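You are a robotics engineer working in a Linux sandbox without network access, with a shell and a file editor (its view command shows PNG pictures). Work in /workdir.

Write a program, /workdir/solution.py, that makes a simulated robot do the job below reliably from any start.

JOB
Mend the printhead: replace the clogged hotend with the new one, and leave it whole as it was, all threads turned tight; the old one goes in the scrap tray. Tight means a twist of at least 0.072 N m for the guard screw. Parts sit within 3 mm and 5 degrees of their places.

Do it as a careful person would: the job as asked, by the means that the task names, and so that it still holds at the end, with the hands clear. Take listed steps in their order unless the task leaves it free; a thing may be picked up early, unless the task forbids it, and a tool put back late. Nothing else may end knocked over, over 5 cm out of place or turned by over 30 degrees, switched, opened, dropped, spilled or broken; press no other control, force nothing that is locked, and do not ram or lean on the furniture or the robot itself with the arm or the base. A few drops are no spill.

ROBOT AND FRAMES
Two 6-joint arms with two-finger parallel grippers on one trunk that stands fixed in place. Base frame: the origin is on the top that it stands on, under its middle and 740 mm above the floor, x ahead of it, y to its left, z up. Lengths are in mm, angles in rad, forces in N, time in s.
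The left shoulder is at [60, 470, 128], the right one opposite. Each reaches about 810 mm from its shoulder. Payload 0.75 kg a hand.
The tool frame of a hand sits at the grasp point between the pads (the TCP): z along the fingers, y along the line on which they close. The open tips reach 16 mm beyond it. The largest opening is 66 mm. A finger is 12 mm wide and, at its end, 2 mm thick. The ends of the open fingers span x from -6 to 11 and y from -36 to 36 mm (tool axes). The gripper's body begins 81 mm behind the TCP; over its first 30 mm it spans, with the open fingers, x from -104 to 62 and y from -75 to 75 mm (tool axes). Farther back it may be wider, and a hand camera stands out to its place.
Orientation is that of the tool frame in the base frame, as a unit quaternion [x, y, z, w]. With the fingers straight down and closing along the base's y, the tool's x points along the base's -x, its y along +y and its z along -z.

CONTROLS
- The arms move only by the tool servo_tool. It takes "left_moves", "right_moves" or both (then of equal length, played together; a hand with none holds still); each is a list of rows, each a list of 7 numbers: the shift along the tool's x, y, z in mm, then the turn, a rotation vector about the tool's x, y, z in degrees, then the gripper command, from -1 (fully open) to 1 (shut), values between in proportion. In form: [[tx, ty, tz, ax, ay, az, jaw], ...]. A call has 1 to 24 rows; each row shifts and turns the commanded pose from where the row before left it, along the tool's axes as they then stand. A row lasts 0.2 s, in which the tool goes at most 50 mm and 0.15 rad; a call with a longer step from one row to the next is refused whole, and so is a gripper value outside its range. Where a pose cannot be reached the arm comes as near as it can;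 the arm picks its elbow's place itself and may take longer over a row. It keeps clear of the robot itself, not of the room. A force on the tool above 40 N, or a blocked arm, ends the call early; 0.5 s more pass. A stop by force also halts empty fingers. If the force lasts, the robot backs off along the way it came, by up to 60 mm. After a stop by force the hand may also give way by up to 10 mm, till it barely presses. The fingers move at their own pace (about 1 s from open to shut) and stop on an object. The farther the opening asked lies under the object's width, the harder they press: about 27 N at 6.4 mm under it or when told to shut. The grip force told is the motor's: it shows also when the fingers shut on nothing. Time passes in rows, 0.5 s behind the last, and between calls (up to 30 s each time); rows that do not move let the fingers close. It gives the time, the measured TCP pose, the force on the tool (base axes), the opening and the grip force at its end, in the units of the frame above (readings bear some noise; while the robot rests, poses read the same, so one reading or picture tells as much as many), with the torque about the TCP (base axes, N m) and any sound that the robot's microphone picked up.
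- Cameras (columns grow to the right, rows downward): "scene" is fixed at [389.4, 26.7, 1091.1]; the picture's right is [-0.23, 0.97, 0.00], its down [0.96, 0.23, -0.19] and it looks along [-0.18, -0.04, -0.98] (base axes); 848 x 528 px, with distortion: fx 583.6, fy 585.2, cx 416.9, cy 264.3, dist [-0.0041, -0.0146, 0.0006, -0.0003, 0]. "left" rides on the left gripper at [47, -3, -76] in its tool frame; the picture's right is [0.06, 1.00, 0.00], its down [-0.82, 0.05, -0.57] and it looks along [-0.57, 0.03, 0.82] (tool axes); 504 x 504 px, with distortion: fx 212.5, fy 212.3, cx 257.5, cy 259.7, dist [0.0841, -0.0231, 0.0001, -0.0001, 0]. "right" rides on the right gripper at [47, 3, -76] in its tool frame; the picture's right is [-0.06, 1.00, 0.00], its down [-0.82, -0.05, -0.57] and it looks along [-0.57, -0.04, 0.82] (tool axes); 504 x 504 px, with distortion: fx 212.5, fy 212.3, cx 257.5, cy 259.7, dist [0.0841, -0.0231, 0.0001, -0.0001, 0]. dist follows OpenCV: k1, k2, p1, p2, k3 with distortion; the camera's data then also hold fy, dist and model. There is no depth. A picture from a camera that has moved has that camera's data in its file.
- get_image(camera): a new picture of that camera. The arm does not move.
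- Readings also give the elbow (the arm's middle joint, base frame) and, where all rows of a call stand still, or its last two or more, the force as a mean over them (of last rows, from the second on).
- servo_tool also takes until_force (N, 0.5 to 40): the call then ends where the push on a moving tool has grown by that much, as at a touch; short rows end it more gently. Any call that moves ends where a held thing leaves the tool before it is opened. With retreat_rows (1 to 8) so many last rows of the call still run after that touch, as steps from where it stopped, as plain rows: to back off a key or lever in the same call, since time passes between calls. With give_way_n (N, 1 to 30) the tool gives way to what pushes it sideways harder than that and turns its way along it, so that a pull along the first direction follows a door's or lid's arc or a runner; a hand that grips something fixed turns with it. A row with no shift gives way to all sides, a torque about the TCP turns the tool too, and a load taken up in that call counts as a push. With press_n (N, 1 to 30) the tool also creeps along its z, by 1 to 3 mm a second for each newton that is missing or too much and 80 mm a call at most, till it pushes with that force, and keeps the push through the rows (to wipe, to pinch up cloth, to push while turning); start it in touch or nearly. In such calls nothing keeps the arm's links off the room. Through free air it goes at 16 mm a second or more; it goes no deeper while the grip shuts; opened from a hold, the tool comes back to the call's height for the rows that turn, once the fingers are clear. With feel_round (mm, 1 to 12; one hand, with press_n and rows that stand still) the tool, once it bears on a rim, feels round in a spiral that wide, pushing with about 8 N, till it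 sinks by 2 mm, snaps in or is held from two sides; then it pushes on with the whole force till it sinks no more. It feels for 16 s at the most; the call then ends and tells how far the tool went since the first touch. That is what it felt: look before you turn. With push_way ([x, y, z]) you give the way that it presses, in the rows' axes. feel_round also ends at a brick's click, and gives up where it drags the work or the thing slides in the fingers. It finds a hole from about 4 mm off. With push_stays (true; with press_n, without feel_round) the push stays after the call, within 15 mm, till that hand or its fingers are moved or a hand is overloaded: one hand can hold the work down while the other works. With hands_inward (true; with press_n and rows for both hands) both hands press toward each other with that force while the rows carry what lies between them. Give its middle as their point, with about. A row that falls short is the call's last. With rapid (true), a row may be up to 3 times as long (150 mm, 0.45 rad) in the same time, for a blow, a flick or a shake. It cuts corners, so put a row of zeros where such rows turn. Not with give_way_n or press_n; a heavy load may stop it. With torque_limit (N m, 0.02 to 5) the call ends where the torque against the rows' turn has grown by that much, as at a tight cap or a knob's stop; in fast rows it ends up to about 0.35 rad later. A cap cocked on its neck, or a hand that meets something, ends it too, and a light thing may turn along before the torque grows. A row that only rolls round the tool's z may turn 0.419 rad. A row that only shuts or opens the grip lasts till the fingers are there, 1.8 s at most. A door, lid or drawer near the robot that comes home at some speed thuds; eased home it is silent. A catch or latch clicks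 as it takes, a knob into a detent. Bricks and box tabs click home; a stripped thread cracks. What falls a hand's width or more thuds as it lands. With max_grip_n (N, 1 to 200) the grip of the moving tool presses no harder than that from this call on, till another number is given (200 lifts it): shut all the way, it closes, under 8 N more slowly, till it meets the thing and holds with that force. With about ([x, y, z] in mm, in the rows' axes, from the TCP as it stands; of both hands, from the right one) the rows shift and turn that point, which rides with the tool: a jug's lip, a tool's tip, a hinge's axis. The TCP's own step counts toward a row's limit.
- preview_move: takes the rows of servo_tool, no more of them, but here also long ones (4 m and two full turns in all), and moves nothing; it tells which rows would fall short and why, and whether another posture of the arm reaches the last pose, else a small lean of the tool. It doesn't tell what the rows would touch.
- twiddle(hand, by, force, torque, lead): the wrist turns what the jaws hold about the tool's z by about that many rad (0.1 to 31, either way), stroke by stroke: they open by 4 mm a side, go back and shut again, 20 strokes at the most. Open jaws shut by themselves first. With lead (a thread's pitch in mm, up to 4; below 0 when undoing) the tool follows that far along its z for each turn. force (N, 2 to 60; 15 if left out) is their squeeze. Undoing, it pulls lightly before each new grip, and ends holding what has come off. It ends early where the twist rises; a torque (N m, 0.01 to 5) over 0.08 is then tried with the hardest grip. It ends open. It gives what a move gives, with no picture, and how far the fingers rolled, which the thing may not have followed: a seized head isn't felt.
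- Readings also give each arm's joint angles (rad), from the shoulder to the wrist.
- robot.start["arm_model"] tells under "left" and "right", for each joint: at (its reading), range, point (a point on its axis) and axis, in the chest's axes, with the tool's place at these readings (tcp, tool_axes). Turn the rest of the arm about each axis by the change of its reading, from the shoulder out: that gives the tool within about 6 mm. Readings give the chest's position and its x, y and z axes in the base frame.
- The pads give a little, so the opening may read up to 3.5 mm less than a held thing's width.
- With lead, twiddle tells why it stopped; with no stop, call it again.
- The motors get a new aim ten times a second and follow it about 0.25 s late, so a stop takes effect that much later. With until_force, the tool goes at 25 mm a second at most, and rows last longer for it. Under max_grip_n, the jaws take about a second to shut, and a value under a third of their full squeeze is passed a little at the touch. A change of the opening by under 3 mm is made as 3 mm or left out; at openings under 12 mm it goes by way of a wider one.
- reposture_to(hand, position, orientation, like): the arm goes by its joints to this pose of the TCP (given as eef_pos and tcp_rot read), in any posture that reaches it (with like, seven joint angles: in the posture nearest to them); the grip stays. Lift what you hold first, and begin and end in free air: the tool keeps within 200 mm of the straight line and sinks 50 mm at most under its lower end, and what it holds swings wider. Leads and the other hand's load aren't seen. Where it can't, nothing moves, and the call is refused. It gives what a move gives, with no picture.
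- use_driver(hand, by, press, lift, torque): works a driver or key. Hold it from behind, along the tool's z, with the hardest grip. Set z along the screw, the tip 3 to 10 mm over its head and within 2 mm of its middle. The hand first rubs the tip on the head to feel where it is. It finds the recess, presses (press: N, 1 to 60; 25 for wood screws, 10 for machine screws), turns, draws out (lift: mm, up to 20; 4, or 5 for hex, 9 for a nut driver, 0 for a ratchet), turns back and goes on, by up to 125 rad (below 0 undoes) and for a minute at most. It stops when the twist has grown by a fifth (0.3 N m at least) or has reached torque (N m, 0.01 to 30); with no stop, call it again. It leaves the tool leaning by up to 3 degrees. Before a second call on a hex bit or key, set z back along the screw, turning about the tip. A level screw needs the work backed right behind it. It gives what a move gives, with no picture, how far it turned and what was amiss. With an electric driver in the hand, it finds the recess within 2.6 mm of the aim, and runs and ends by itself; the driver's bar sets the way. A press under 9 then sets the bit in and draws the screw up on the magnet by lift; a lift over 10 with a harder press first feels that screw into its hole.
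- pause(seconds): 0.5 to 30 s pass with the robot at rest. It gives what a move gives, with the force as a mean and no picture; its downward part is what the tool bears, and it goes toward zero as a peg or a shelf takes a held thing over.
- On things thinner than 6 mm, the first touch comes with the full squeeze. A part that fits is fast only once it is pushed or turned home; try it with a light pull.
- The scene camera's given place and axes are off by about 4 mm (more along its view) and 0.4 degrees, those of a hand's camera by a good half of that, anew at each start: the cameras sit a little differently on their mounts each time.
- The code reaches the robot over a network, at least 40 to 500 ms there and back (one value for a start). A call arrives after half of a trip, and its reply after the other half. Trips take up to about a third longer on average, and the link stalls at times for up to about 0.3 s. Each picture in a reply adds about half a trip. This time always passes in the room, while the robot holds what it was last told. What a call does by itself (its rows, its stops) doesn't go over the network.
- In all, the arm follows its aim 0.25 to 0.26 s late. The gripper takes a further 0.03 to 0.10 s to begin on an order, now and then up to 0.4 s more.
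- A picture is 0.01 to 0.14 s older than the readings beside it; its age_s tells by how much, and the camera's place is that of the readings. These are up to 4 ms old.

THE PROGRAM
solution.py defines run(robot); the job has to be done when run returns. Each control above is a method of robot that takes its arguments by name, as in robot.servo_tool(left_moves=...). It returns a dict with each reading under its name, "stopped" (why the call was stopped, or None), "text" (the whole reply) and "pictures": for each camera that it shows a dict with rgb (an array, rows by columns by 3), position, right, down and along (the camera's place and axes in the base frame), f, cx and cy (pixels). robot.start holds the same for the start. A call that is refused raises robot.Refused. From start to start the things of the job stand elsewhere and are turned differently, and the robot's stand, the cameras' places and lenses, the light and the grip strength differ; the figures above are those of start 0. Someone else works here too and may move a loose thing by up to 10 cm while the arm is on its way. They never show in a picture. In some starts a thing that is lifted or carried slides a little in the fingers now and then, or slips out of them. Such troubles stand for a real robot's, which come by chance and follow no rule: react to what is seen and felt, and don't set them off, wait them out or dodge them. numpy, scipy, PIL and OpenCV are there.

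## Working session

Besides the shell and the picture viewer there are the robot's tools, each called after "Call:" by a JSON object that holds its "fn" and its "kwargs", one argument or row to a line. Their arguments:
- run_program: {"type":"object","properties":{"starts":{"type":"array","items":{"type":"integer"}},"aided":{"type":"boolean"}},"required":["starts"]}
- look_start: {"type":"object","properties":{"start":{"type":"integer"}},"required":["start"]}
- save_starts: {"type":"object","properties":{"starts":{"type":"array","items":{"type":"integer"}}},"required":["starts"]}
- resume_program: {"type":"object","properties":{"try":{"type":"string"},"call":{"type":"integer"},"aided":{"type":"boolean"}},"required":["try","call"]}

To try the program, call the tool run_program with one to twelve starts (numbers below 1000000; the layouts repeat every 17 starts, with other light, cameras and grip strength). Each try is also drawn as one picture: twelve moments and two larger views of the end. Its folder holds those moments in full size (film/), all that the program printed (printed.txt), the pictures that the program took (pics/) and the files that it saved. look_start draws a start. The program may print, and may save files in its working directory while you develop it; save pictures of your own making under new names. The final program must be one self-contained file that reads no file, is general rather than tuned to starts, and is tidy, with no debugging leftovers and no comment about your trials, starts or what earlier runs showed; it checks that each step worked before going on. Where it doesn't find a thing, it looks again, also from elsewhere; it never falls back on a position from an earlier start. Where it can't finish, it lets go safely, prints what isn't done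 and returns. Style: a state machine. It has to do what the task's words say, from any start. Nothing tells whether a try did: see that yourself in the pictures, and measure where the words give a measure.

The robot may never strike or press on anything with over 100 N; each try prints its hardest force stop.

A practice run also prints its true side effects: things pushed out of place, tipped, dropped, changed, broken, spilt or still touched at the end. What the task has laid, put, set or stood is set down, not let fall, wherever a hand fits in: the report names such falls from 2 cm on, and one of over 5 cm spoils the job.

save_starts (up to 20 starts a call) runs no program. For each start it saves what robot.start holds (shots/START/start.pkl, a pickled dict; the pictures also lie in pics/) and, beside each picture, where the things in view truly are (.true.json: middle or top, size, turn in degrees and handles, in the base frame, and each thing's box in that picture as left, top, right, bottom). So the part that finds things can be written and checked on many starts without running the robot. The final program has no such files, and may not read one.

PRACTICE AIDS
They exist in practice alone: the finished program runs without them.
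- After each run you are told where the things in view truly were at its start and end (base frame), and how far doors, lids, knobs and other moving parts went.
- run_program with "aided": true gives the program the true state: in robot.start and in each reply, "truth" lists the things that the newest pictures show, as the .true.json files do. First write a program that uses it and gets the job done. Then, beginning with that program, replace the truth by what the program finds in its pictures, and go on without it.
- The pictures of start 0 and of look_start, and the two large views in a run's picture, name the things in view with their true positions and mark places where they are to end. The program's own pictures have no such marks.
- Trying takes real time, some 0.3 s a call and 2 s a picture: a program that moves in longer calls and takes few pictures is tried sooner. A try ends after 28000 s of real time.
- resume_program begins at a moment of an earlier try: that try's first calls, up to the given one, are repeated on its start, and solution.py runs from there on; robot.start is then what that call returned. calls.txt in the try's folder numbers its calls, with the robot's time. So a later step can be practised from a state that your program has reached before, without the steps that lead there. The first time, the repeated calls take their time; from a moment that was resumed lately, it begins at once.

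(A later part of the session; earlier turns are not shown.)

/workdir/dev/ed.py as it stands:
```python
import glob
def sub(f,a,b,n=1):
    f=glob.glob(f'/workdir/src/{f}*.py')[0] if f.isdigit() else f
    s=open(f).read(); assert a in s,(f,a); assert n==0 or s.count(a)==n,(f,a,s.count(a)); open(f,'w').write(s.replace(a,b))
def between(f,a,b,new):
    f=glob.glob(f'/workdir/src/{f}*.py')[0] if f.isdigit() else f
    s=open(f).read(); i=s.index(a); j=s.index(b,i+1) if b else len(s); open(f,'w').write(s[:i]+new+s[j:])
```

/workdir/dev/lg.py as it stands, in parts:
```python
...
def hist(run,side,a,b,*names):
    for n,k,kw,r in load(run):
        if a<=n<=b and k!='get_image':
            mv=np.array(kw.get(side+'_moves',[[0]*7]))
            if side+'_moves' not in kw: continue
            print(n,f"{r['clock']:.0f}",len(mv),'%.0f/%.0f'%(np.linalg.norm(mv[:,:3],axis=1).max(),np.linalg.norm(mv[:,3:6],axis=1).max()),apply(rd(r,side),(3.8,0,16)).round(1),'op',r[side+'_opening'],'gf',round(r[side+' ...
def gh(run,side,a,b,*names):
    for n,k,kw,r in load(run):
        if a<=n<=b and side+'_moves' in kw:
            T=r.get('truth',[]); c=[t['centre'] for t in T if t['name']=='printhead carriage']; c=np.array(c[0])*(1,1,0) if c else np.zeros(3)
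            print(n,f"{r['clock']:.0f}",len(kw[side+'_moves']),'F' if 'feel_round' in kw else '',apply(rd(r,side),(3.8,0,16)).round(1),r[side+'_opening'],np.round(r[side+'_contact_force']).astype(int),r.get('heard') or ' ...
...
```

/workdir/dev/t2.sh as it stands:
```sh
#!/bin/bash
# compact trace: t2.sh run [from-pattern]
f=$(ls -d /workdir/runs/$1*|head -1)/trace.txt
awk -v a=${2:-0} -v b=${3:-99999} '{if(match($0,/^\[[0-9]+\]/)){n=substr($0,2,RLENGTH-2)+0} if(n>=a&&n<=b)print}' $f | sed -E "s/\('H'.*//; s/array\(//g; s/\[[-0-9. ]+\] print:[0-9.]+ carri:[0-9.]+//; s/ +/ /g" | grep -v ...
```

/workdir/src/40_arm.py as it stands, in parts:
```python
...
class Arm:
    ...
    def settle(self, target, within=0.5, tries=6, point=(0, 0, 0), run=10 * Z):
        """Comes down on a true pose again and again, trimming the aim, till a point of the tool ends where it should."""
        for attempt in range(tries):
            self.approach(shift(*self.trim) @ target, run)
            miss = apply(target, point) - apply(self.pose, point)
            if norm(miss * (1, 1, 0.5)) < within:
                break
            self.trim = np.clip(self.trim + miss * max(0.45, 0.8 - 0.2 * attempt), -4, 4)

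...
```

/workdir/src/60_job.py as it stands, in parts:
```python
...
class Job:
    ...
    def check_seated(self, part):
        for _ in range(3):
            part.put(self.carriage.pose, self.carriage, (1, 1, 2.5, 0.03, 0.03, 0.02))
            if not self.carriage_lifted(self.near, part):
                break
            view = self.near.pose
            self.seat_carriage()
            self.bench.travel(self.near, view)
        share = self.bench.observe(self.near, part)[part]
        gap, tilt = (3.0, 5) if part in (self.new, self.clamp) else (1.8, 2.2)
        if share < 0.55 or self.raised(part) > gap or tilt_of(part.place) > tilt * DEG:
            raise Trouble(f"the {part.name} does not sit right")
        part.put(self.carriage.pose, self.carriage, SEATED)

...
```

```bash
cd /workdir && python3 -c "
import sys; sys.path.insert(0,'dev')
from lg import *
for r,a,b in (('086_start35',642,652),('086_start38',493,503),('086_start41',567,579),('086_start42',895,905),('086_start40',790,803),('086_start40',843,860),('080_start18',647,660)):
    print(r); gh(r,'left',a,b,'guard')
" | sed -E 's/ +/ /g; s/ y-?[0-9]+//g'
```

```text
086_start35
642 1034 4 [105.6 110.5 63.8] 51.0 [ 0 -2 3] -25 -1 64 t0| -7 29 64 t0| -7 -31 64 t0| 
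645 1037 1 [105.8 111.4 60.8] 51.0 [-1 6 -1] -25 0 61 t0| -7 30 61 t0| -7 -30 61 t0| 
646 1038 1 [105.7 112. 59.6] 51.0 [1 8 0] -25 1 60 t1| -7 30 60 t1| -7 -29 60 t1| 
649 1041 1 [105.8 111. 59.7] 51.0 [-1 3 2] -25 0 60 t1| -7 30 60 t1| -7 -30 60 t1| 
650 1042 1 [105.3 112.1 57.7] 51.0 [-2 8 0] -25 1 58 t1| -7 30 58 t0| -7 -30 58 t0| 
086_start38
493 725 4 [ 53.7 155. 59.4] 51.1 [-1 -1 3] -25 -1 64 t0| -6 30 64 t0| -6 -31 64 t0| 
496 728 1 [ 53.8 155.8 56.7] 51.1 [1 5 0] -25 0 61 t0| -6 31 62 t0| -6 -30 61 t0| 
497 729 1 [ 53.8 155.8 56.7] 51.1 [0 4 1] -25 0 61 t0| -6 31 62 t0| -6 -30 61 t0| 
498 730 1 [ 53.9 156.3 55.1] 51.1 [0 5 1] -25 0 59 t1| -6 32 61 t5| -7 -30 59 t1| 
501 732 1 [ 53.8 156.7 53.4] 51.1 [1 6 0] -25 1 58 t1| -7 30 58 t0| -7 -30 58 t0| 
086_start41
567 890 4 [161. 75. 62.6] 50.9 [-1 0 3] -25 0 64 t1| -6 30 64 t1| -6 -30 64 t1| 
570 893 1 [160.7 75.7 60. ] 50.9 [-2 3 1] -25 0 61 t1| -7 31 62 t1| -7 -30 61 t1| 
571 894 1 [160.8 75.5 59.6] 50.9 [-1 4 2] -25 0 61 t1| -6 31 61 t1| -7 -30 60 t1| 
572 895 1 [160.8 75.4 59.5] 50.9 [-1 5 2] -25 0 60 t1| -6 30 61 t1| -7 -30 60 t1| 
573 896 1 [160.9 75.2 59.6] 50.9 [-1 4 2] -25 0 60 t1| -6 30 61 t1| -7 -30 60 t1| 
574 897 1 [161. 74.4 58.7] 50.9 [0 3 1] -25 -1 60 t1| -7 30 60 t1| -7 -30 59 t1| 
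577 900 1 [160.5 76. 56.1] 50.9 [-2 8 0] -26 1 57 t1| -7 30 58 t0| -7 -30 58 t0| 
086_start42
895 1292 4 [116.2 122.4 62.5] 50.9 [-1 -2 3] -26 -1 63 t0| -7 29 64 t0| -6 -31 64 t0| 
896 1294 4 [115.7 122.4 60.9] 50.9 [-1 -2 4] -27 -1 62 t0| -7 29 62 t0| -7 -31 62 t0| 
897 1295 4 [115.8 123.8 63. ] 50.9 [ 0 -1 4] -27 0 64 t0| -7 30 64 t0| -7 -29 64 t0| 
898 1296 1 [115.6 124.8 60.4] 50.9 [0 6 0] -27 1 61 t1| -7 31 62 t1| -7 -28 61 t1| 
899 1297 1 [115.2 123.7 60.1] 50.9 [-1 2 1] -27 0 61 t1| -8 30 62 t1| -7 -29 61 t1| 
900 1298 1 [115.4 124. 59.3] 50.9 [-1 4 0] -27 0 60 t1| -8 31 61 t1| -7 -30 60 t1| 
903 1301 1 [115.1 124.2 57.7] 50.9 [0 3 1] -27 0 58 t1| -8 31 59 t1| -7 -30 58 t0| 
086_start40
790 1212 4 [100.2 58.2 59.7] 50.9 [ 0 -2 4] -26 1 63 t0| -6 30 64 t0| -7 -30 63 t0| 
793 1214 1 [100.3 60.1 57. ] 50.9 [ 0 10 -1] -26 3 61 t1| -6 32 62 t1| -7 -28 61 t1| 
794 1215 1 [100.4 60.1 57. ] 50.9 [-1 8 -1] -26 3 61 t1| -6 32 62 t1| -7 -28 61 t1| 
795 1216 1 [100.5 59.3 56.8] 50.9 [0 3 1] -26 2 60 t1| -6 31 61 t1| -7 -29 61 t4| 
796 1217 1 [100.5 59. 56.8] 50.9 [0 3 1] -25 2 60 t1| -6 31 61 t1| -7 -29 60 t1| 
797 1218 1 [100.6 58.7 56.3] 50.9 [-1 4 2] -25 2 60 t1| -6 31 61 t1| -7 -30 60 t1| 
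800 1220 1 [100.8 58.8 55.8] 50.9 [-2 9 0] -25 2 60 t2| -4 31 61 t2| -6 -29 59 t2| 
801 1221 1 [100.8 58.8 54.5] 50.9 [-1 3 2] -25 2 58 t2| -7 31 60 t2| -7 -30 58 t0| 
086_start40
843 1264 4 [100.4 56.8 59.7] 50.9 [-1 -2 4] -25 0 63 t0| -7 30 64 t0| -7 -31 63 t0| 
846 1266 1 [101.2 56.2 57.8] 50.9 [1 0 2] -25 -1 62 t1| -6 29 62 t1| -7 -31 62 t1| 
847 1267 1 [101.3 56.2 57.7] 50.9 [ 0 -1 3] -25 -1 61 t1| -6 29 62 t1| -7 -31 61 t1| 
848 1268 1 [101.3 55.7 57.5] 50.9 [0 0 3] -24 -1 61 t0| -6 29 62 t0| -7 -32 61 t0| 
849 1269 1 [101.4 55.4 56. ] 50.9 [ 0 -1 4] -24 -2 60 t0| -6 29 61 t1| -7 -31 61 t5| 
852 1271 1 [100.3 56.5 53.8] 50.9 [-1 0 1] -26 -1 58 t1| -7 30 58 t0| -7 -30 58 t0| 
855 1274 1 [101.3 55.4 54.7] 50.9 [-1 6 -8] -25 -1 59 t1| -7 30 59 t1| -7 -30 59 t1| 
856 1274 1 [103.2 55.4 54.7] 50.9 [-2 11 -1] -23 -2 59 t5| -5 29 60 t9| -3 -31 60 t31| 
857 1276 3 [103.1 55.6 53.4] 50.9 [ 4 -15 -3] -23 -1 58 t4| -3 28 59 t6| -2 -30 60 t32| 
858 1277 3 [102.8 55.4 53.3] 50.9 [ 3 -11 0] -23 -1 57 t1| -3 28 59 t12| -4 -31 60 t36| 
859 1278 3 [102.4 54.3 53.8] 50.9 [ 3 -6 2] -23 -3 57 t0| -3 26 58 t5| -4 -32 60 t29| 
080_start18
647 817 4 [104.5 108.7 62.2] 50.8 [-1 -2 4] -26 -1 62 t1| -7 30 62 t1| -7 -31 62 t1| 
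650 819 1 [105. 108.3 60.7] 50.8 [ 0 5 -2] -26 -1 60 t1| -7 30 61 t1| -7 -36 59 t5| 
651 820 1 [105. 108.5 60.5] 50.8 [0 6 1] -26 -1 60 t1| -7 30 61 t1| -7 -36 59 t5| 
652 821 1 [104.6 108.1 59.6] 51.1 [0 4 0] -26 -2 59 t1| -7 30 60 t1| -7 -36 59 t5| 
655 824 6 [104.6 109.1 60.1] 51.1 [ 0 0 -6] -26 0 60 t1| -7 31 60 t1| -7 -36 60 t5| 
656 825 1 [103.9 107.8 60.5] 51.1 [ 0 -1 -1] -27 -2 60 t1| -8 30 61 t2| -7 -39 60 t1| 
657 826 1 [104.3 107.8 60.5] 51.1 [ 0 -1 0] -26 -2 60 t1| -7 30 60 t1| 49 -100 7 t180| 
658 826 1 [104.4 107.4 60.5] 51.1 [ 0 -2 0] -26 -2 60 t1| -7 30 60 t1| 49 -100 7 t180| 
659 827 1 [104.4 109. 60. ] 51.1 [-1 8 0] -26 -1 60 t1| -7 30 60 t1| 49 -100 7 t180| 
660 828 1 [104.4 108.9 60.1] 51.1 [ 0 8 -1] -26 -1 60 t1| -7 30 60 t1| 49 -100 7 t180| 
```

```bash
cd /workdir && cat dev/x_drop.py; tail -5 runs/084_start31/solution.py; cat dev/mk.sh; python3 dev/lint.py; (timeout 550 python3 dev/dry.py "range(17)" "[0]" | tail -20)
```

```text
def drop(j, part, axis, angle, height, state, towards=None):
    arm = j.near
    j.fetch(arm, part, part.holds[:1])
    arm.move(shift(0, 0, 40) @ arm.pose, 10)
    lie = part.shape.resting(spin(axis, angle * DEG))
    part.hold = Hold(part.hold.grasps, part.hold.width, 66, part.hold.start, shift(0, 0, height) @ lie)
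    frame = j.free_spot(arm, part, towards or (j.nest.middle[0], 0), np.arange(8) * np.pi / 4)
    part.hold = part.holds[0]
    j.bench.travel(arm, shift(0, 0, 40) @ frame @ inverse(part.place))
    arm.move(frame @ inverse(part.place), 10)
    with contextlib.suppress(Trouble):
        arm.grip(66)
    with contextlib.suppress(Trouble):
        arm.move(shift(0, 0, 60) @ arm.pose, 10)
    arm.grip(0)
    arm.picture(); T('dropped', [(t['name'], t['centre'], t['yaw'], t['tilt']) for t in j.robot.truth if t['name'] in ('fan duct', 'small fan')])
    j.recover()
    j.run(state)


def drop_driver(j, place, state):
    j.map_room(); j.take_driver(); far, d = j.far, j.driver
    j.bench.travel(far, flat(*place[:2], far.heading(place) - np.pi / 2, place[2]) @ inverse(d.place))
    with contextlib.suppress(Trouble):
        far.grip(66)
    far.picture(); far.grip(0)
    far.picture(); T('dropped', [(t['name'], t.get('centre'), t.get('yaw'), t.get('tilt')) for t in j.robot.truth if 'driver' in t['name']])
    j.recover()
    j.attempt(j.take_driver)
    j.attempt(j.stow_driver)
    j.run(state)


def run(robot):
    harness(robot, lambda j: drop(j, j.duct, X, 62, 40, 'duct_on', (300, 170)), resume=('080_start31',434), stop='guard_on')
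#!/bin/bash
# usage: mk.sh 'python expression for run(robot)' [extra files]
cd /workdir; e="$1"; shift; cat src/*.py dev/harness.py "$@" > solution.py; printf "\n\ndef run(robot):\n    $e\n" >> solution.py; python3 -m py_compile solution.py; python3 -m pyflakes solution.py 2>/dev/null | head
undefined set()
unused []
attrs set()
lines 2475 long>130 16
0 0 ok 274 521s 5cpu r:hotend1 l:hotend4 r:hotend3
1 0 ok 280 553s 5cpu l:hotend1 r:hotend4
2 0 ok 277 528s 5cpu l:hotend1 r:hotend4
3 0 ok 266 530s 7cpu r:hotend1 l:hotend4
4 0 ok 279 564s 9cpu l:hotend1 r:hotend4 l:hotend3
5 0 ok 275 529s 5cpu l:hotend1 r:hotend4
6 0 ok 277 536s 6cpu l:hotend1 r:hotend4 l:hotend1
7 0 ok 265 514s 5cpu l:hotend1 r:hotend4
8 0 ok 260 520s 6cpu l:hotend1 r:hotend4
9 0 ok 263 503s 11cpu l:hotend1 r:hotend4
10 0 ok 263 498s 7cpu l:hotend1 r:hotend4
11 0 ok 265 528s 6cpu l:hotend1 r:hotend4
12 0 ok 274 527s 5cpu l:hotend1 r:hotend4 l:hotend2
13 0 ok 263 515s 5cpu l:hotend1 r:hotend4
14 0 ok 283 554s 6cpu l:hotend1 r:hotend4 r:hotend2
15 0 ok 262 507s 5cpu l:hotend1 r:hotend4
16 0 ok 264 517s 5cpu l:hotend1 r:hotend4
<string>:151: RuntimeWarning: invalid value encountered in divide
```

```bash
cd /workdir && dev/mk.sh "harness(robot, lambda j: drop(j, j.duct, X, 62, 40, 'duct_on', (300, 170)), resume=('080_start31',434), stop='guard_on', limit=1000)" dev/x_drop.py; grep -n "def harness" -A45 dev/harness.py | grep -n "limit\|resume" | head
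```

```text
1:101:def harness(robot, body, resume=None, stop=None, limit=1500):
2:102-    job = begin(robot, resume, stop); job.robot.limit = job.robot.n + limit
5:105-    except BaseException: _tb.print_exc(limit=-3); T(_tb.format_exc())
```

Call:
{"fn": "resume_program", "kwargs": {
  "try": "080_start31",
  "call": 434,
  "aided": true
}}

```text
start 31: the program ran to its end; ended at 1340 s after 401 calls; force stops 0; side effects: none; picture: runs/087_start31/film.png
truly, at the start (base frame, mm): new hotend middle [202.0, -132.0, 11.0], turned 109.0 degrees; neck clamp middle [181.0, 70.0, 35.0], turned -90.0 degrees; fan duct middle [162.0, 70.0, 29.0], turned -90.0 degrees; small fan middle [159.0, 70.0, 49.0], turned -90.0 degrees; fan guard middle [162.0, 70.0, 53.0], turned -90.0 degrees; guard screw middle [181.0, 100.0, 54.0], turned -90.0 degrees; guard screw middle [181.0, 40.0, 54.0], turned -90.0 degrees; clogged hotend middle [156.0, 70.0, 23.0], turned -90.0 degrees; scrap tray top [68.0, -275.0, 4.0], turned -90.0 degrees; cross screwdriver middle [247.0, -241.0, 101.0], turned -109.0 degrees; leaflet middle [455.0, 44.0, 133.0], turned -84.0 degrees; electric cross screwdriver middle [221.0, -320.0, 159.0], turned -109.0 degrees; printhead carriage middle [188.0, 70.0, 30.0], turned -90.0 degrees; tool block middle [233.0, -280.0, 35.0], turned -109.0 degrees; scrap tray middle [68.0, -275.0, 13.0], turned -90.0 degrees; screw block middle [48.0, 240.0, 7.0], turned -90.0 degrees
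truly, at the end (base frame, mm): new hotend middle [157.0, 71.0, 23.0], turned -92.0 degrees; neck clamp middle [182.0, 70.0, 35.0], turned -90.0 degrees; fan duct middle [162.0, 71.0, 29.0], turned -90.0 degrees; small fan middle [159.0, 71.0, 49.0], turned 90.0 degrees; fan guard middle [116.0, 212.0, 3.0], turned -98.0 degrees; guard screw middle [138.0, 240.0, 7.0], turned -104.0 degrees; guard screw middle [130.0, 180.0, 7.0], turned 82.0 degrees; clogged hotend middle [66.0, -272.0, 15.0], turned 177.0 degrees; scrap tray top [68.0, -275.0, 4.0], turned -90.0 degrees; printhead carriage middle [188.0, 70.0, 30.0], turned -90.0 degrees; electric cross screwdriver middle [221.0, -318.0, 159.0], turned -108.0 degrees; screw block middle [48.0, 240.0, 7.0], turned -90.0 degrees; cross screwdriver middle [247.0, -241.0, 101.0], turned -109.0 degrees; way bar (green end pushed in: it drives in; red: o middle [225.0, -320.0, 109.0], slid to -5.0 (shut -5.0, open 5.0); leaflet middle [455.0, 44.0, 133.0], turned -84.0 degrees; electric cross screwdriver shaft middle [220.0, -320.0, 55.0], turned to 10620.9 degrees (shut 0.0, open 360.0)
truly, parts that move: way bar (green end pushed in: it drives in; red: o slides from -5 (shut) to 5 (open) mm: -5 at the start, -5 to -5 on the way, -5 at the end; electric cross screwdriver shaft turns from 0 (shut) to 360 (open) degrees: 10620.9 at the start, 10620.9 to 10620.9 on the way, 10620.9 at the end
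Trouble: the small fan does not find its seat
stopped
t 1339.6 calls 835
```

```bash
cd /workdir; dev/t2.sh 087 0 9999 150 | awk '/=== fan_on/{f=1} f' | grep -v "spot" | head -90
```

```text
=== fan_on call 567 t=811
[569] obs l hoten:0.89 clamp:0.11 duct:0.89 fan:0.31 est[155.7 69.3 49.2] true[275. 162. 5.] y-90.2/-71.0 t0.1/180 
[572] obs l hoten:0.89 clamp:0.06 duct:0.76 fan:0.12 est[155.8 69.2 49.2] true[275. 162. 5.] y-90.1/-71.0 t0.1/180 
[572] t=816 > lose_fan
[573] t=816 > install small fan
[573] t=816 > fetch left small fan 
[576] obs l hoten:0.00 clamp:0.79 duct:0.42 fan:0.82 est[271.3 162.6 5.9] true[275. 162. 5.] y-71.3/-71.0 t0.8/180 
[583] t=836 > take left small fan 14
[587] obs l - fan:0.80 est[271.3 161.7 5.5] true[275. 162. 5.] y-71.5/-71.0 t0.2/180 
[587] obs l - fan:0.80 est[271.2 161.8 5.5] true[275. 162. 5.] y-71.5/-71.0 t0.4/180 
[587] obs l - fan:0.57 est[271.2 161.7 5.5] true[275. 162. 5.] y-71.6/-71.0 t0.2/180 
[590] obs l - fan:0.88 est[271.6 161.8 5.4] true[275. 162. 5.] y-71.4/-71.0 t0.4/180 
[593] t=851 > check_grip left small fan
[593] t=851 > lay left small fan 
[595] t=862 > check_grip left small fan
[596] t=863 > check_grip left small fan
[597] t=865 > let_go left small fan 
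[602] obs l - fan:0.70 est[183.6 -63.5 4.3] true[188. -63. 5.] y-26.6/-27.0 t0.3/180 
[606] obs r hoten:0.00 clamp:0.75 duct:0.64 fan:0.90 est[183.6 -63.6 4.1] true[188. -63. 5.] y-26.7/-27.0 t1.0/180 
[613] t=886 > take left small fan 14
[616] obs l - fan:0.78 est[183.4 -63.3 4.5] true[188. -63. 5.] y-26.7/-27.0 t0.8/180 
[619] obs l - fan:0.80 est[183.4 -63.1 4.6] true[188. -63. 5.] y-26.6/-27.0 t0.4/180 
[626] t=903 > check_grip left small fan
[626] t=903 > lay left small fan 
[627] t=908 > check_grip left small fan
[628] t=910 > check_grip left small fan
[629] t=911 > let_go left small fan 
[634] obs l hoten:0.00 clamp:0.00 duct:0.00 fan:0.75 est[244.5 -57.3 5.4] true[248. -57. 5.] y-161.5/-162.0 t0.8/180 
[638] obs r - fan:0.88 est[244.1 -57.5 4.5] true[248. -57. 5.] y-161.7/-162.0 t0.4/180 
[645] t=932 > take left small fan 6
[648] obs l - fan:0.90 est[243.5 -57. 4.2] true[248. -57. 5.] y-161.7/-162.0 t0.2/180 
[651] obs l - fan:0.95 est[243.6 -56.6 4.4] true[248. -57. 5.] y-161.7/-162.0 t0.0/180 
[658] t=950 > check_grip left small fan
[658] t=950 > lay left small fan 
[660] t=968 > check_grip left small fan
[661] t=970 > check_grip left small fan
[662] t=971 > let_go left small fan 
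[667] obs l - fan:0.93 est[ 73.1 -106.5 19.4] true[ 77. -106. 20.] y-162.8/-75.0 t89.7/90 
[671] obs r hoten:0.50 clamp:0.50 duct:0.73 fan:0.95 est[ 72.9 -106.6 19. ] true[ 77. -106. 20.] y-163.0/-75.0 t89.5/90 
[678] t=990 > take right small fan 2
[681] obs r - fan:0.89 est[ 74.4 -108. 19.9] true[ 77. -106. 20.] y-163.1/-75.0 t89.5/90 
[684] obs r - fan:0.88 est[ 74.3 -107.8 19.9] true[ 77. -106. 20.] y-163.5/-75.0 t89.5/90 
[690] t=1007 > check_grip right small fan
[690] t=1007 > lay right small fan 
[691] t=1018 > check_grip right small fan
[692] t=1019 > check_grip right small fan
[693] t=1020 > check_grip right small fan
[694] t=1021 > let_go right small fan 
[699] obs r - fan:0.79 est[177.1 -91.6 5.5] true[181. -90. 5.] y-162.6/17.0 t0.1/0 
[703] obs r hoten:0.64 clamp:0.75 duct:0.63 fan:0.82 est[177.2 -91.6 5.6] true[181. -90. 5.] y-162.7/17.0 t0.0/0 
[703] t=1033 > take left small fan 0
[707] obs l - fan:0.89 est[177.8 -90.4 4.6] true[181. -90. 5.] y-163.1/17.0 t0.2/0 
[710] obs l - fan:0.82 est[177.8 -90.6 4.6] true[181. -90. 5.] y-162.9/17.0 t0.2/0 
[717] t=1054 > check_grip left small fan
[718] t=1057 > check_grip left small fan
[718] t=1057 > land small fan
[719] t=1058 > check_grip left small fan
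[721] t=1061 > lower small fan
[724] t=1080 > check_grip left small fan
 -> lower 4.106551173024108
[725] t=1081 > check_grip left small fan
[729] t=1087 > lower small fan
[732] t=1105 > check_grip left small fan
 -> lower 4.2072441907247295
[733] t=1106 > check_grip left small fan
[737] t=1112 > lower small fan
[740] t=1130 > check_grip left small fan
 -> lower 3.942286231804495
[741] t=1132 > check_grip left small fan
[743] t=1134 > lower small fan
[746] t=1153 > check_grip left small fan
 -> lower 3.874208212092306
[747] t=1154 > check_grip left small fan
[751] t=1160 > lower small fan
[754] t=1178 > check_grip left small fan
 -> lower 3.9353494383052947
[755] t=1179 > check_grip left small fan
[759] t=1185 > lower small fan
[762] t=1204 > check_grip left small fan
 -> lower 3.990836327142894
[763] t=1205 > check_grip left small fan
[767] t=1210 > lower small fan
[770] t=1229 > check_grip left small fan
 -> lower 3.80634020680467
[771] t=1230 > check_grip left small fan
[775] t=1236 > lower small fan
[778] t=1254 > check_grip left small fan
 -> lower 3.975286590300911
[787] t=1263 > park small fan left
[787] t=1263 > lay left small fan 
```

```bash
cd /workdir && python3 -c "
import sys; sys.path.insert(0,'dev')
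from lg import *
hist('087','left',710,738,'small fan','duct')
print()
hist('087','left',808,835,'small fan','duct')
"| sed -E 's/ +/ /g'; dev/t2.sh 087 787 9999 150 | grep -v "spot\|check_grip"
```

```text
711 1045 4 23/2 [179.6 -91.9 -1.9] op 53.8 gf 0 [ 0 -4 6] (163, 70, 29, -90, 0) (181, -90, 5, 17, 0)
712 1046 4 38/3 [180.7 -92.2 1.7] op 54.0 gf 0 [ 0 -4 3] (163, 70, 29, -90, 0) (181, -90, 5, 17, 0)
713 1048 4 34/3 [179.5 -90.5 -0.6] op 54.0 gf 0 [-3 11 1] (163, 70, 29, -90, 0) (181, -90, 5, 17, 0)
714 1049 4 34/3 [182.4 -92.2 0.4] op 54.0 gf 0 [-1 1 3] (163, 70, 29, -90, 0) (181, -90, 5, 17, 0)
715 1051 4 35/3 [181.8 -91.7 -1. ] op 54.0 gf 0 [ 1 -6 3] (163, 70, 29, -90, 0) (181, -90, 5, 17, 0)
716 1053 2 0/0 [181.4 -92.5 -1.9] op 38.9 gf 27 [0 0 2] (163, 70, 29, -90, 0) (181, -90, 5, 17, 0)
717 1054 3 22/2 [180.9 -89.7 22.1] op 38.9 gf 26 [-1 2 -5] (163, 70, 29, -90, 0) (181, -88, 29, 17, 1)
718 1057 13 26/7 [156.1 64.1 77.6] op 38.9 gf 27 [ 1 -12 0] (163, 70, 29, -90, 0) (157, 66, 84, 89, 1)
719 1058 3 18/2 [156.3 69.1 51.6] op 38.9 gf 27 [ 1 -2 3] (163, 70, 29, -90, 0) (157, 71, 58, 89, 0)
720 1060 4 24/2 [158.8 68.5 47.4] op 38.9 gf 27 [1 0 3] (163, 70, 29, -90, 0) (159, 70, 54, 89, 0)
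721 1061 4 30/2 [158.8 68.5 49.3] op 38.9 gf 27 [ 0 -2 4] (163, 70, 29, -90, 0) (159, 70, 56, 89, 1)
722 1062 2 3/0 [158.7 69.4 46.6] op 38.9 gf 26 [-1 0 9] (163, 70, 29, -90, 0) (159, 71, 53, 89, 0)
723 1079 2 0/0 [158.4 68.9 46.4] op 38.9 gf 27 [ 3 -11 7] (162, 70, 29, -90, 0) (159, 70, 53, 90, 0)
725 1081 2 8/1 [159.1 67.5 53.3] op 38.9 gf 27 [-1 4 -4] (162, 70, 29, -90, 0) (160, 69, 60, 89, 0)
726 1082 4 21/2 [159.2 69.1 47. ] op 38.9 gf 27 [-1 -1 7] (162, 70, 29, -90, 0) (160, 71, 53, 89, 1)
727 1084 4 30/2 [158.8 68.4 47.2] op 38.9 gf 26 [ 0 -3 3] (162, 70, 29, -90, 0) (160, 70, 54, 89, 1)
728 1085 4 29/2 [160.2 69.4 48.2] op 38.9 gf 26 [ 0 -2 5] (162, 71, 29, -90, 0) (160, 71, 55, 89, 0)
729 1087 4 29/2 [158.9 69.2 49. ] op 38.9 gf 26 [ 0 -2 4] (162, 71, 29, -90, 0) (159, 71, 55, 89, 0)
730 1088 2 3/0 [159.5 68.3 46.8] op 38.9 gf 27 [ 0 -2 10] (162, 70, 29, -90, 0) (160, 70, 53, 89, 0)
731 1104 2 0/0 [159.5 68. 46.7] op 38.9 gf 28 [ 4 -10 7] (162, 70, 29, -90, 0) (160, 70, 53, 90, 0)
733 1106 1 12/1 [158.9 68.4 50.1] op 38.9 gf 27 [-2 3 -5] (162, 70, 29, -90, 0) (159, 70, 57, 89, 0)
734 1108 4 24/2 [159.3 70.1 46.8] op 38.9 gf 27 [ 0 -1 5] (162, 70, 29, -90, 0) (160, 72, 53, 89, 0)
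735 1109 4 30/2 [159.3 69.2 47.3] op 38.9 gf 27 [ 0 -1 3] (162, 70, 29, -90, 0) (160, 71, 54, 90, 0)
736 1110 4 30/2 [158.6 68.8 47.4] op 38.9 gf 26 [ 0 -3 4] (162, 70, 29, -90, 0) (159, 70, 54, 90, 0)
737 1112 4 29/2 [159.6 67.8 47.9] op 38.9 gf 27 [0 1 2] (162, 70, 29, -90, 0) (160, 69, 54, 89, 1)
738 1113 2 3/0 [160.2 66.4 46.8] op 38.9 gf 26 [-1 -1 11] (162, 70, 29, -90, 0) (161, 68, 53, 89, 0)

808 1297 18 26/6 [201.3 208.9 48.5] op 54.0 gf 0 [ 1 -3 3] (162, 70, 29, -90, 0) (201, 211, 5, -1, 0)
811 1299 2 15/0 [201.3 209.2 21.4] op 54.0 gf 0 [ 1 -1 4] (162, 70, 29, -90, 0) (201, 211, 5, -1, 0)
814 1302 4 7/1 [200.8 208.5 4.5] op 54.0 gf 0 [-2 -2 5] (162, 70, 29, -90, 0) (201, 211, 5, -1, 0)
815 1303 4 22/2 [201.4 209.1 6.1] op 54.0 gf 0 [ 0 -3 4] (162, 70, 29, -90, 0) (201, 211, 5, -1, 0)
816 1305 2 0/0 [201.4 209.7 5.5] op 38.9 gf 27 [ 1 -4 7] (162, 70, 29, -90, 0) (201, 212, 5, -1, 0)
817 1306 3 22/2 [201. 209.8 40.8] op 38.9 gf 27 [-1 1 -6] (162, 70, 29, -90, 0) (201, 212, 41, -1, 0)
818 1310 18 18/6 [155.7 69.2 72. ] op 38.9 gf 27 [-1 11 -3] (162, 70, 29, -90, 0) (156, 72, 73, 90, 0)
819 1311 2 13/1 [155.8 68.4 60. ] op 38.9 gf 27 [ 0 -2 3] (162, 70, 29, -90, 0) (156, 71, 61, 90, 1)
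820 1313 4 22/2 [159. 68.4 54.4] op 38.9 gf 26 [-1 -2 4] (162, 70, 29, -90, 0) (159, 71, 55, 90, 1)
821 1314 4 27/2 [156.7 68.1 54.3] op 38.9 gf 27 [ 0 -2 3] (162, 70, 29, -90, 0) (157, 71, 55, 90, 1)
822 1316 4 26/2 [158.5 67.7 53.6] op 38.9 gf 27 [ 0 -2 4] (162, 70, 29, -90, 0) (159, 70, 54, 89, 1)
823 1317 4 27/2 [159.3 66.4 54.3] op 38.9 gf 27 [ 0 -3 4] (162, 70, 29, -90, 0) (160, 69, 55, 89, 1)
824 1318 2 3/0 [159.5 66.9 52.2] op 38.9 gf 27 [ 0 -2 10] (162, 70, 29, -90, 0) (160, 69, 53, 89, 0)
825 1331 2 0/0 [158. 69.1 48.2] op 38.9 gf 27 [ 0 -4 3] stopped in row 2 ( (162, 71, 29, -90, 0) (159, 72, 49, 90, 0)
827 1332 1 0/0 [158. 69.1 48.4] op 38.9 gf 27 [-2 4 -3] (162, 71, 29, -90, 0) (159, 72, 49, 90, 0)
828 1334 2 0/0 [158.4 69.1 48.5] op 54.0 gf 0 [-1 1 -1] (162, 71, 29, -90, 0) (159, 71, 49, 90, 0)
829 1335 4 18/1 [157.7 69.3 92.7] op 54.0 gf 0 [ 0 1 -5] (162, 71, 29, -90, 0) (159, 71, 49, 90, 0)
[787] t=1263 > park small fan left
[787] t=1263 > lay left small fan 
[791] t=1271 > let_go left small fan 
[796] obs l hoten:0.00 clamp:0.62 duct:0.00 fan:0.93 est[197.6 210.7 5.7] true[201. 211. 5.] y179.5/-1.0 t0.2/0 
[796] ## Trouble: the small fan does not find its seat
=== recover call 796 t=1276
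[800] t=1281 > look_round
=== fan_on call 807 t=1288
[807] t=1288 > install small fan
[807] t=1288 > fetch left small fan 
[807] t=1288 > take left small fan 0
[810] obs l hoten:0.00 clamp:0.50 duct:0.12 fan:0.88 est[197.5 210.7 5.7] true[201. 211. 5.] y179.6/-1.0 t0.5/0 
[813] obs l - fan:0.93 est[197.6 210.8 5.9] true[201. 211. 5.] y179.6/-1.0 t0.5/0 
[818] t=1310 > land small fan
[823] t=1317 > lower small fan
[825] !! None stopped in row 2 (left hand): it sank and bears again, or is held from two sides; the commanded pose is now the measured one
 -> lower -0.17601538961513796
[826] t=1331 > let_go left small fan carriage
[829] t=1335 > check_seated small fan
[831] obs l hoten:0.89 clamp:0.05 duct:0.65 fan:0.86 est[154.7 71. 50.4] true[159. 71. 49.] y-90.3/90.0 t1.1/0 
[833] obs l hoten:0.94 clamp:0.05 duct:0.75 fan:0.91 est[155.1 71.1 51. ] true[159. 71. 49.] y-90.4/90.0 t1.9/0 
=== fan_on call 833 t=1338
[835] obs l hoten:1.00 clamp:0.05 duct:0.86 fan:1.00 est[155.2 70.1 48.8] true[159. 71. 49.] y-90.6/90.0 t0.1/0 
=== guard_on call 835 t=1340
[835] ## stopped
=== end call 835 t=1340
[835] ## t 1339.6 calls 835
```

```bash
cd /workdir && python3 - <<'E'
import sys; sys.path.insert(0,'dev')
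from ed import *
sub('60','if part in (self.new, self.clamp) else (1.8, 2.2)','if part in (self.new, self.clamp, self.fan) else (1.8, 2.2)')
sub('40','max(0.45, 0.8 - 0.2 * attempt), -4, 4)','max(0.45, 0.8 - 0.2 * attempt), -4, (4, 4, 9))')
E
sed -n 1,100p dev/harness.py | grep -n "check_hold\|for name in\|skip\|not in" 
```

```text
19:            s.log.append((s.n, k, kw, {a: b for a, b in r.items() if a not in ('pictures', 'text')})); return r
37:    return dict(n=job.robot.n, near=job.near.side, arms=[{k: v for k, v in a.__dict__.items() if k not in ('robot', 'reply', 'other')} for a in job.arms],
52:    job.__dict__.update(d['job']); job.driver_yaw = job.driver_yaw if 'driver_home' not in d['job'] or d['job']['driver_home'] is None else yaw_of(d['job']['driver_home']); job.room = Room.__new__(Room); job.room.map = d['room']; job.bench.scene_change = d['scene']
76:    for name in [k for k in vars(Job) if not k.startswith('_') and callable(vars(Job)[k]) and k not in ('run', 'over', 'raised', 'above_seat', 'come_down', 'attempt', 'on_guides', 'in_tray', 'grasp_for', 'way_to_take', 'held', 'note_grip', 'check_hold', 'read_bar', 'face_driver')]:
79:                if f.__func__.__code__.co_argcount == 1 and name not in ('map_room', 'look_round', 'draw_bit', 'inspect_guard', 'screw_misses', 'note_screws', 'screws_in_posts', 'land_guard', 'guard_gap', 'seat_carriage', 'place_in_tray', 'lose_fan'): ck(job, name)
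80:                elif name not in ('carriage_lifted', 'screw_misses', 'guard_gap', 'screws_in_posts'): T(f'[{job.robot.n}] t={job.robot.clock:.0f} >', name, *[getattr(x, 'name', getattr(x, 'side', '')) for x in a], *([a[1].holds.index(a[2])] if name == 'take' else []))
```

```bash
cd /workdir && sed -i "s/'note_grip', 'check_hold',/'note_grip', 'check_hold', 'check_grip',/" dev/harness.py && dev/mk.sh "harness(robot, lambda j: j.run(), limit=1400)" && rm -rf /tmp/src_088 && cp -r src /tmp/src_088
```

```text
(no output)
```

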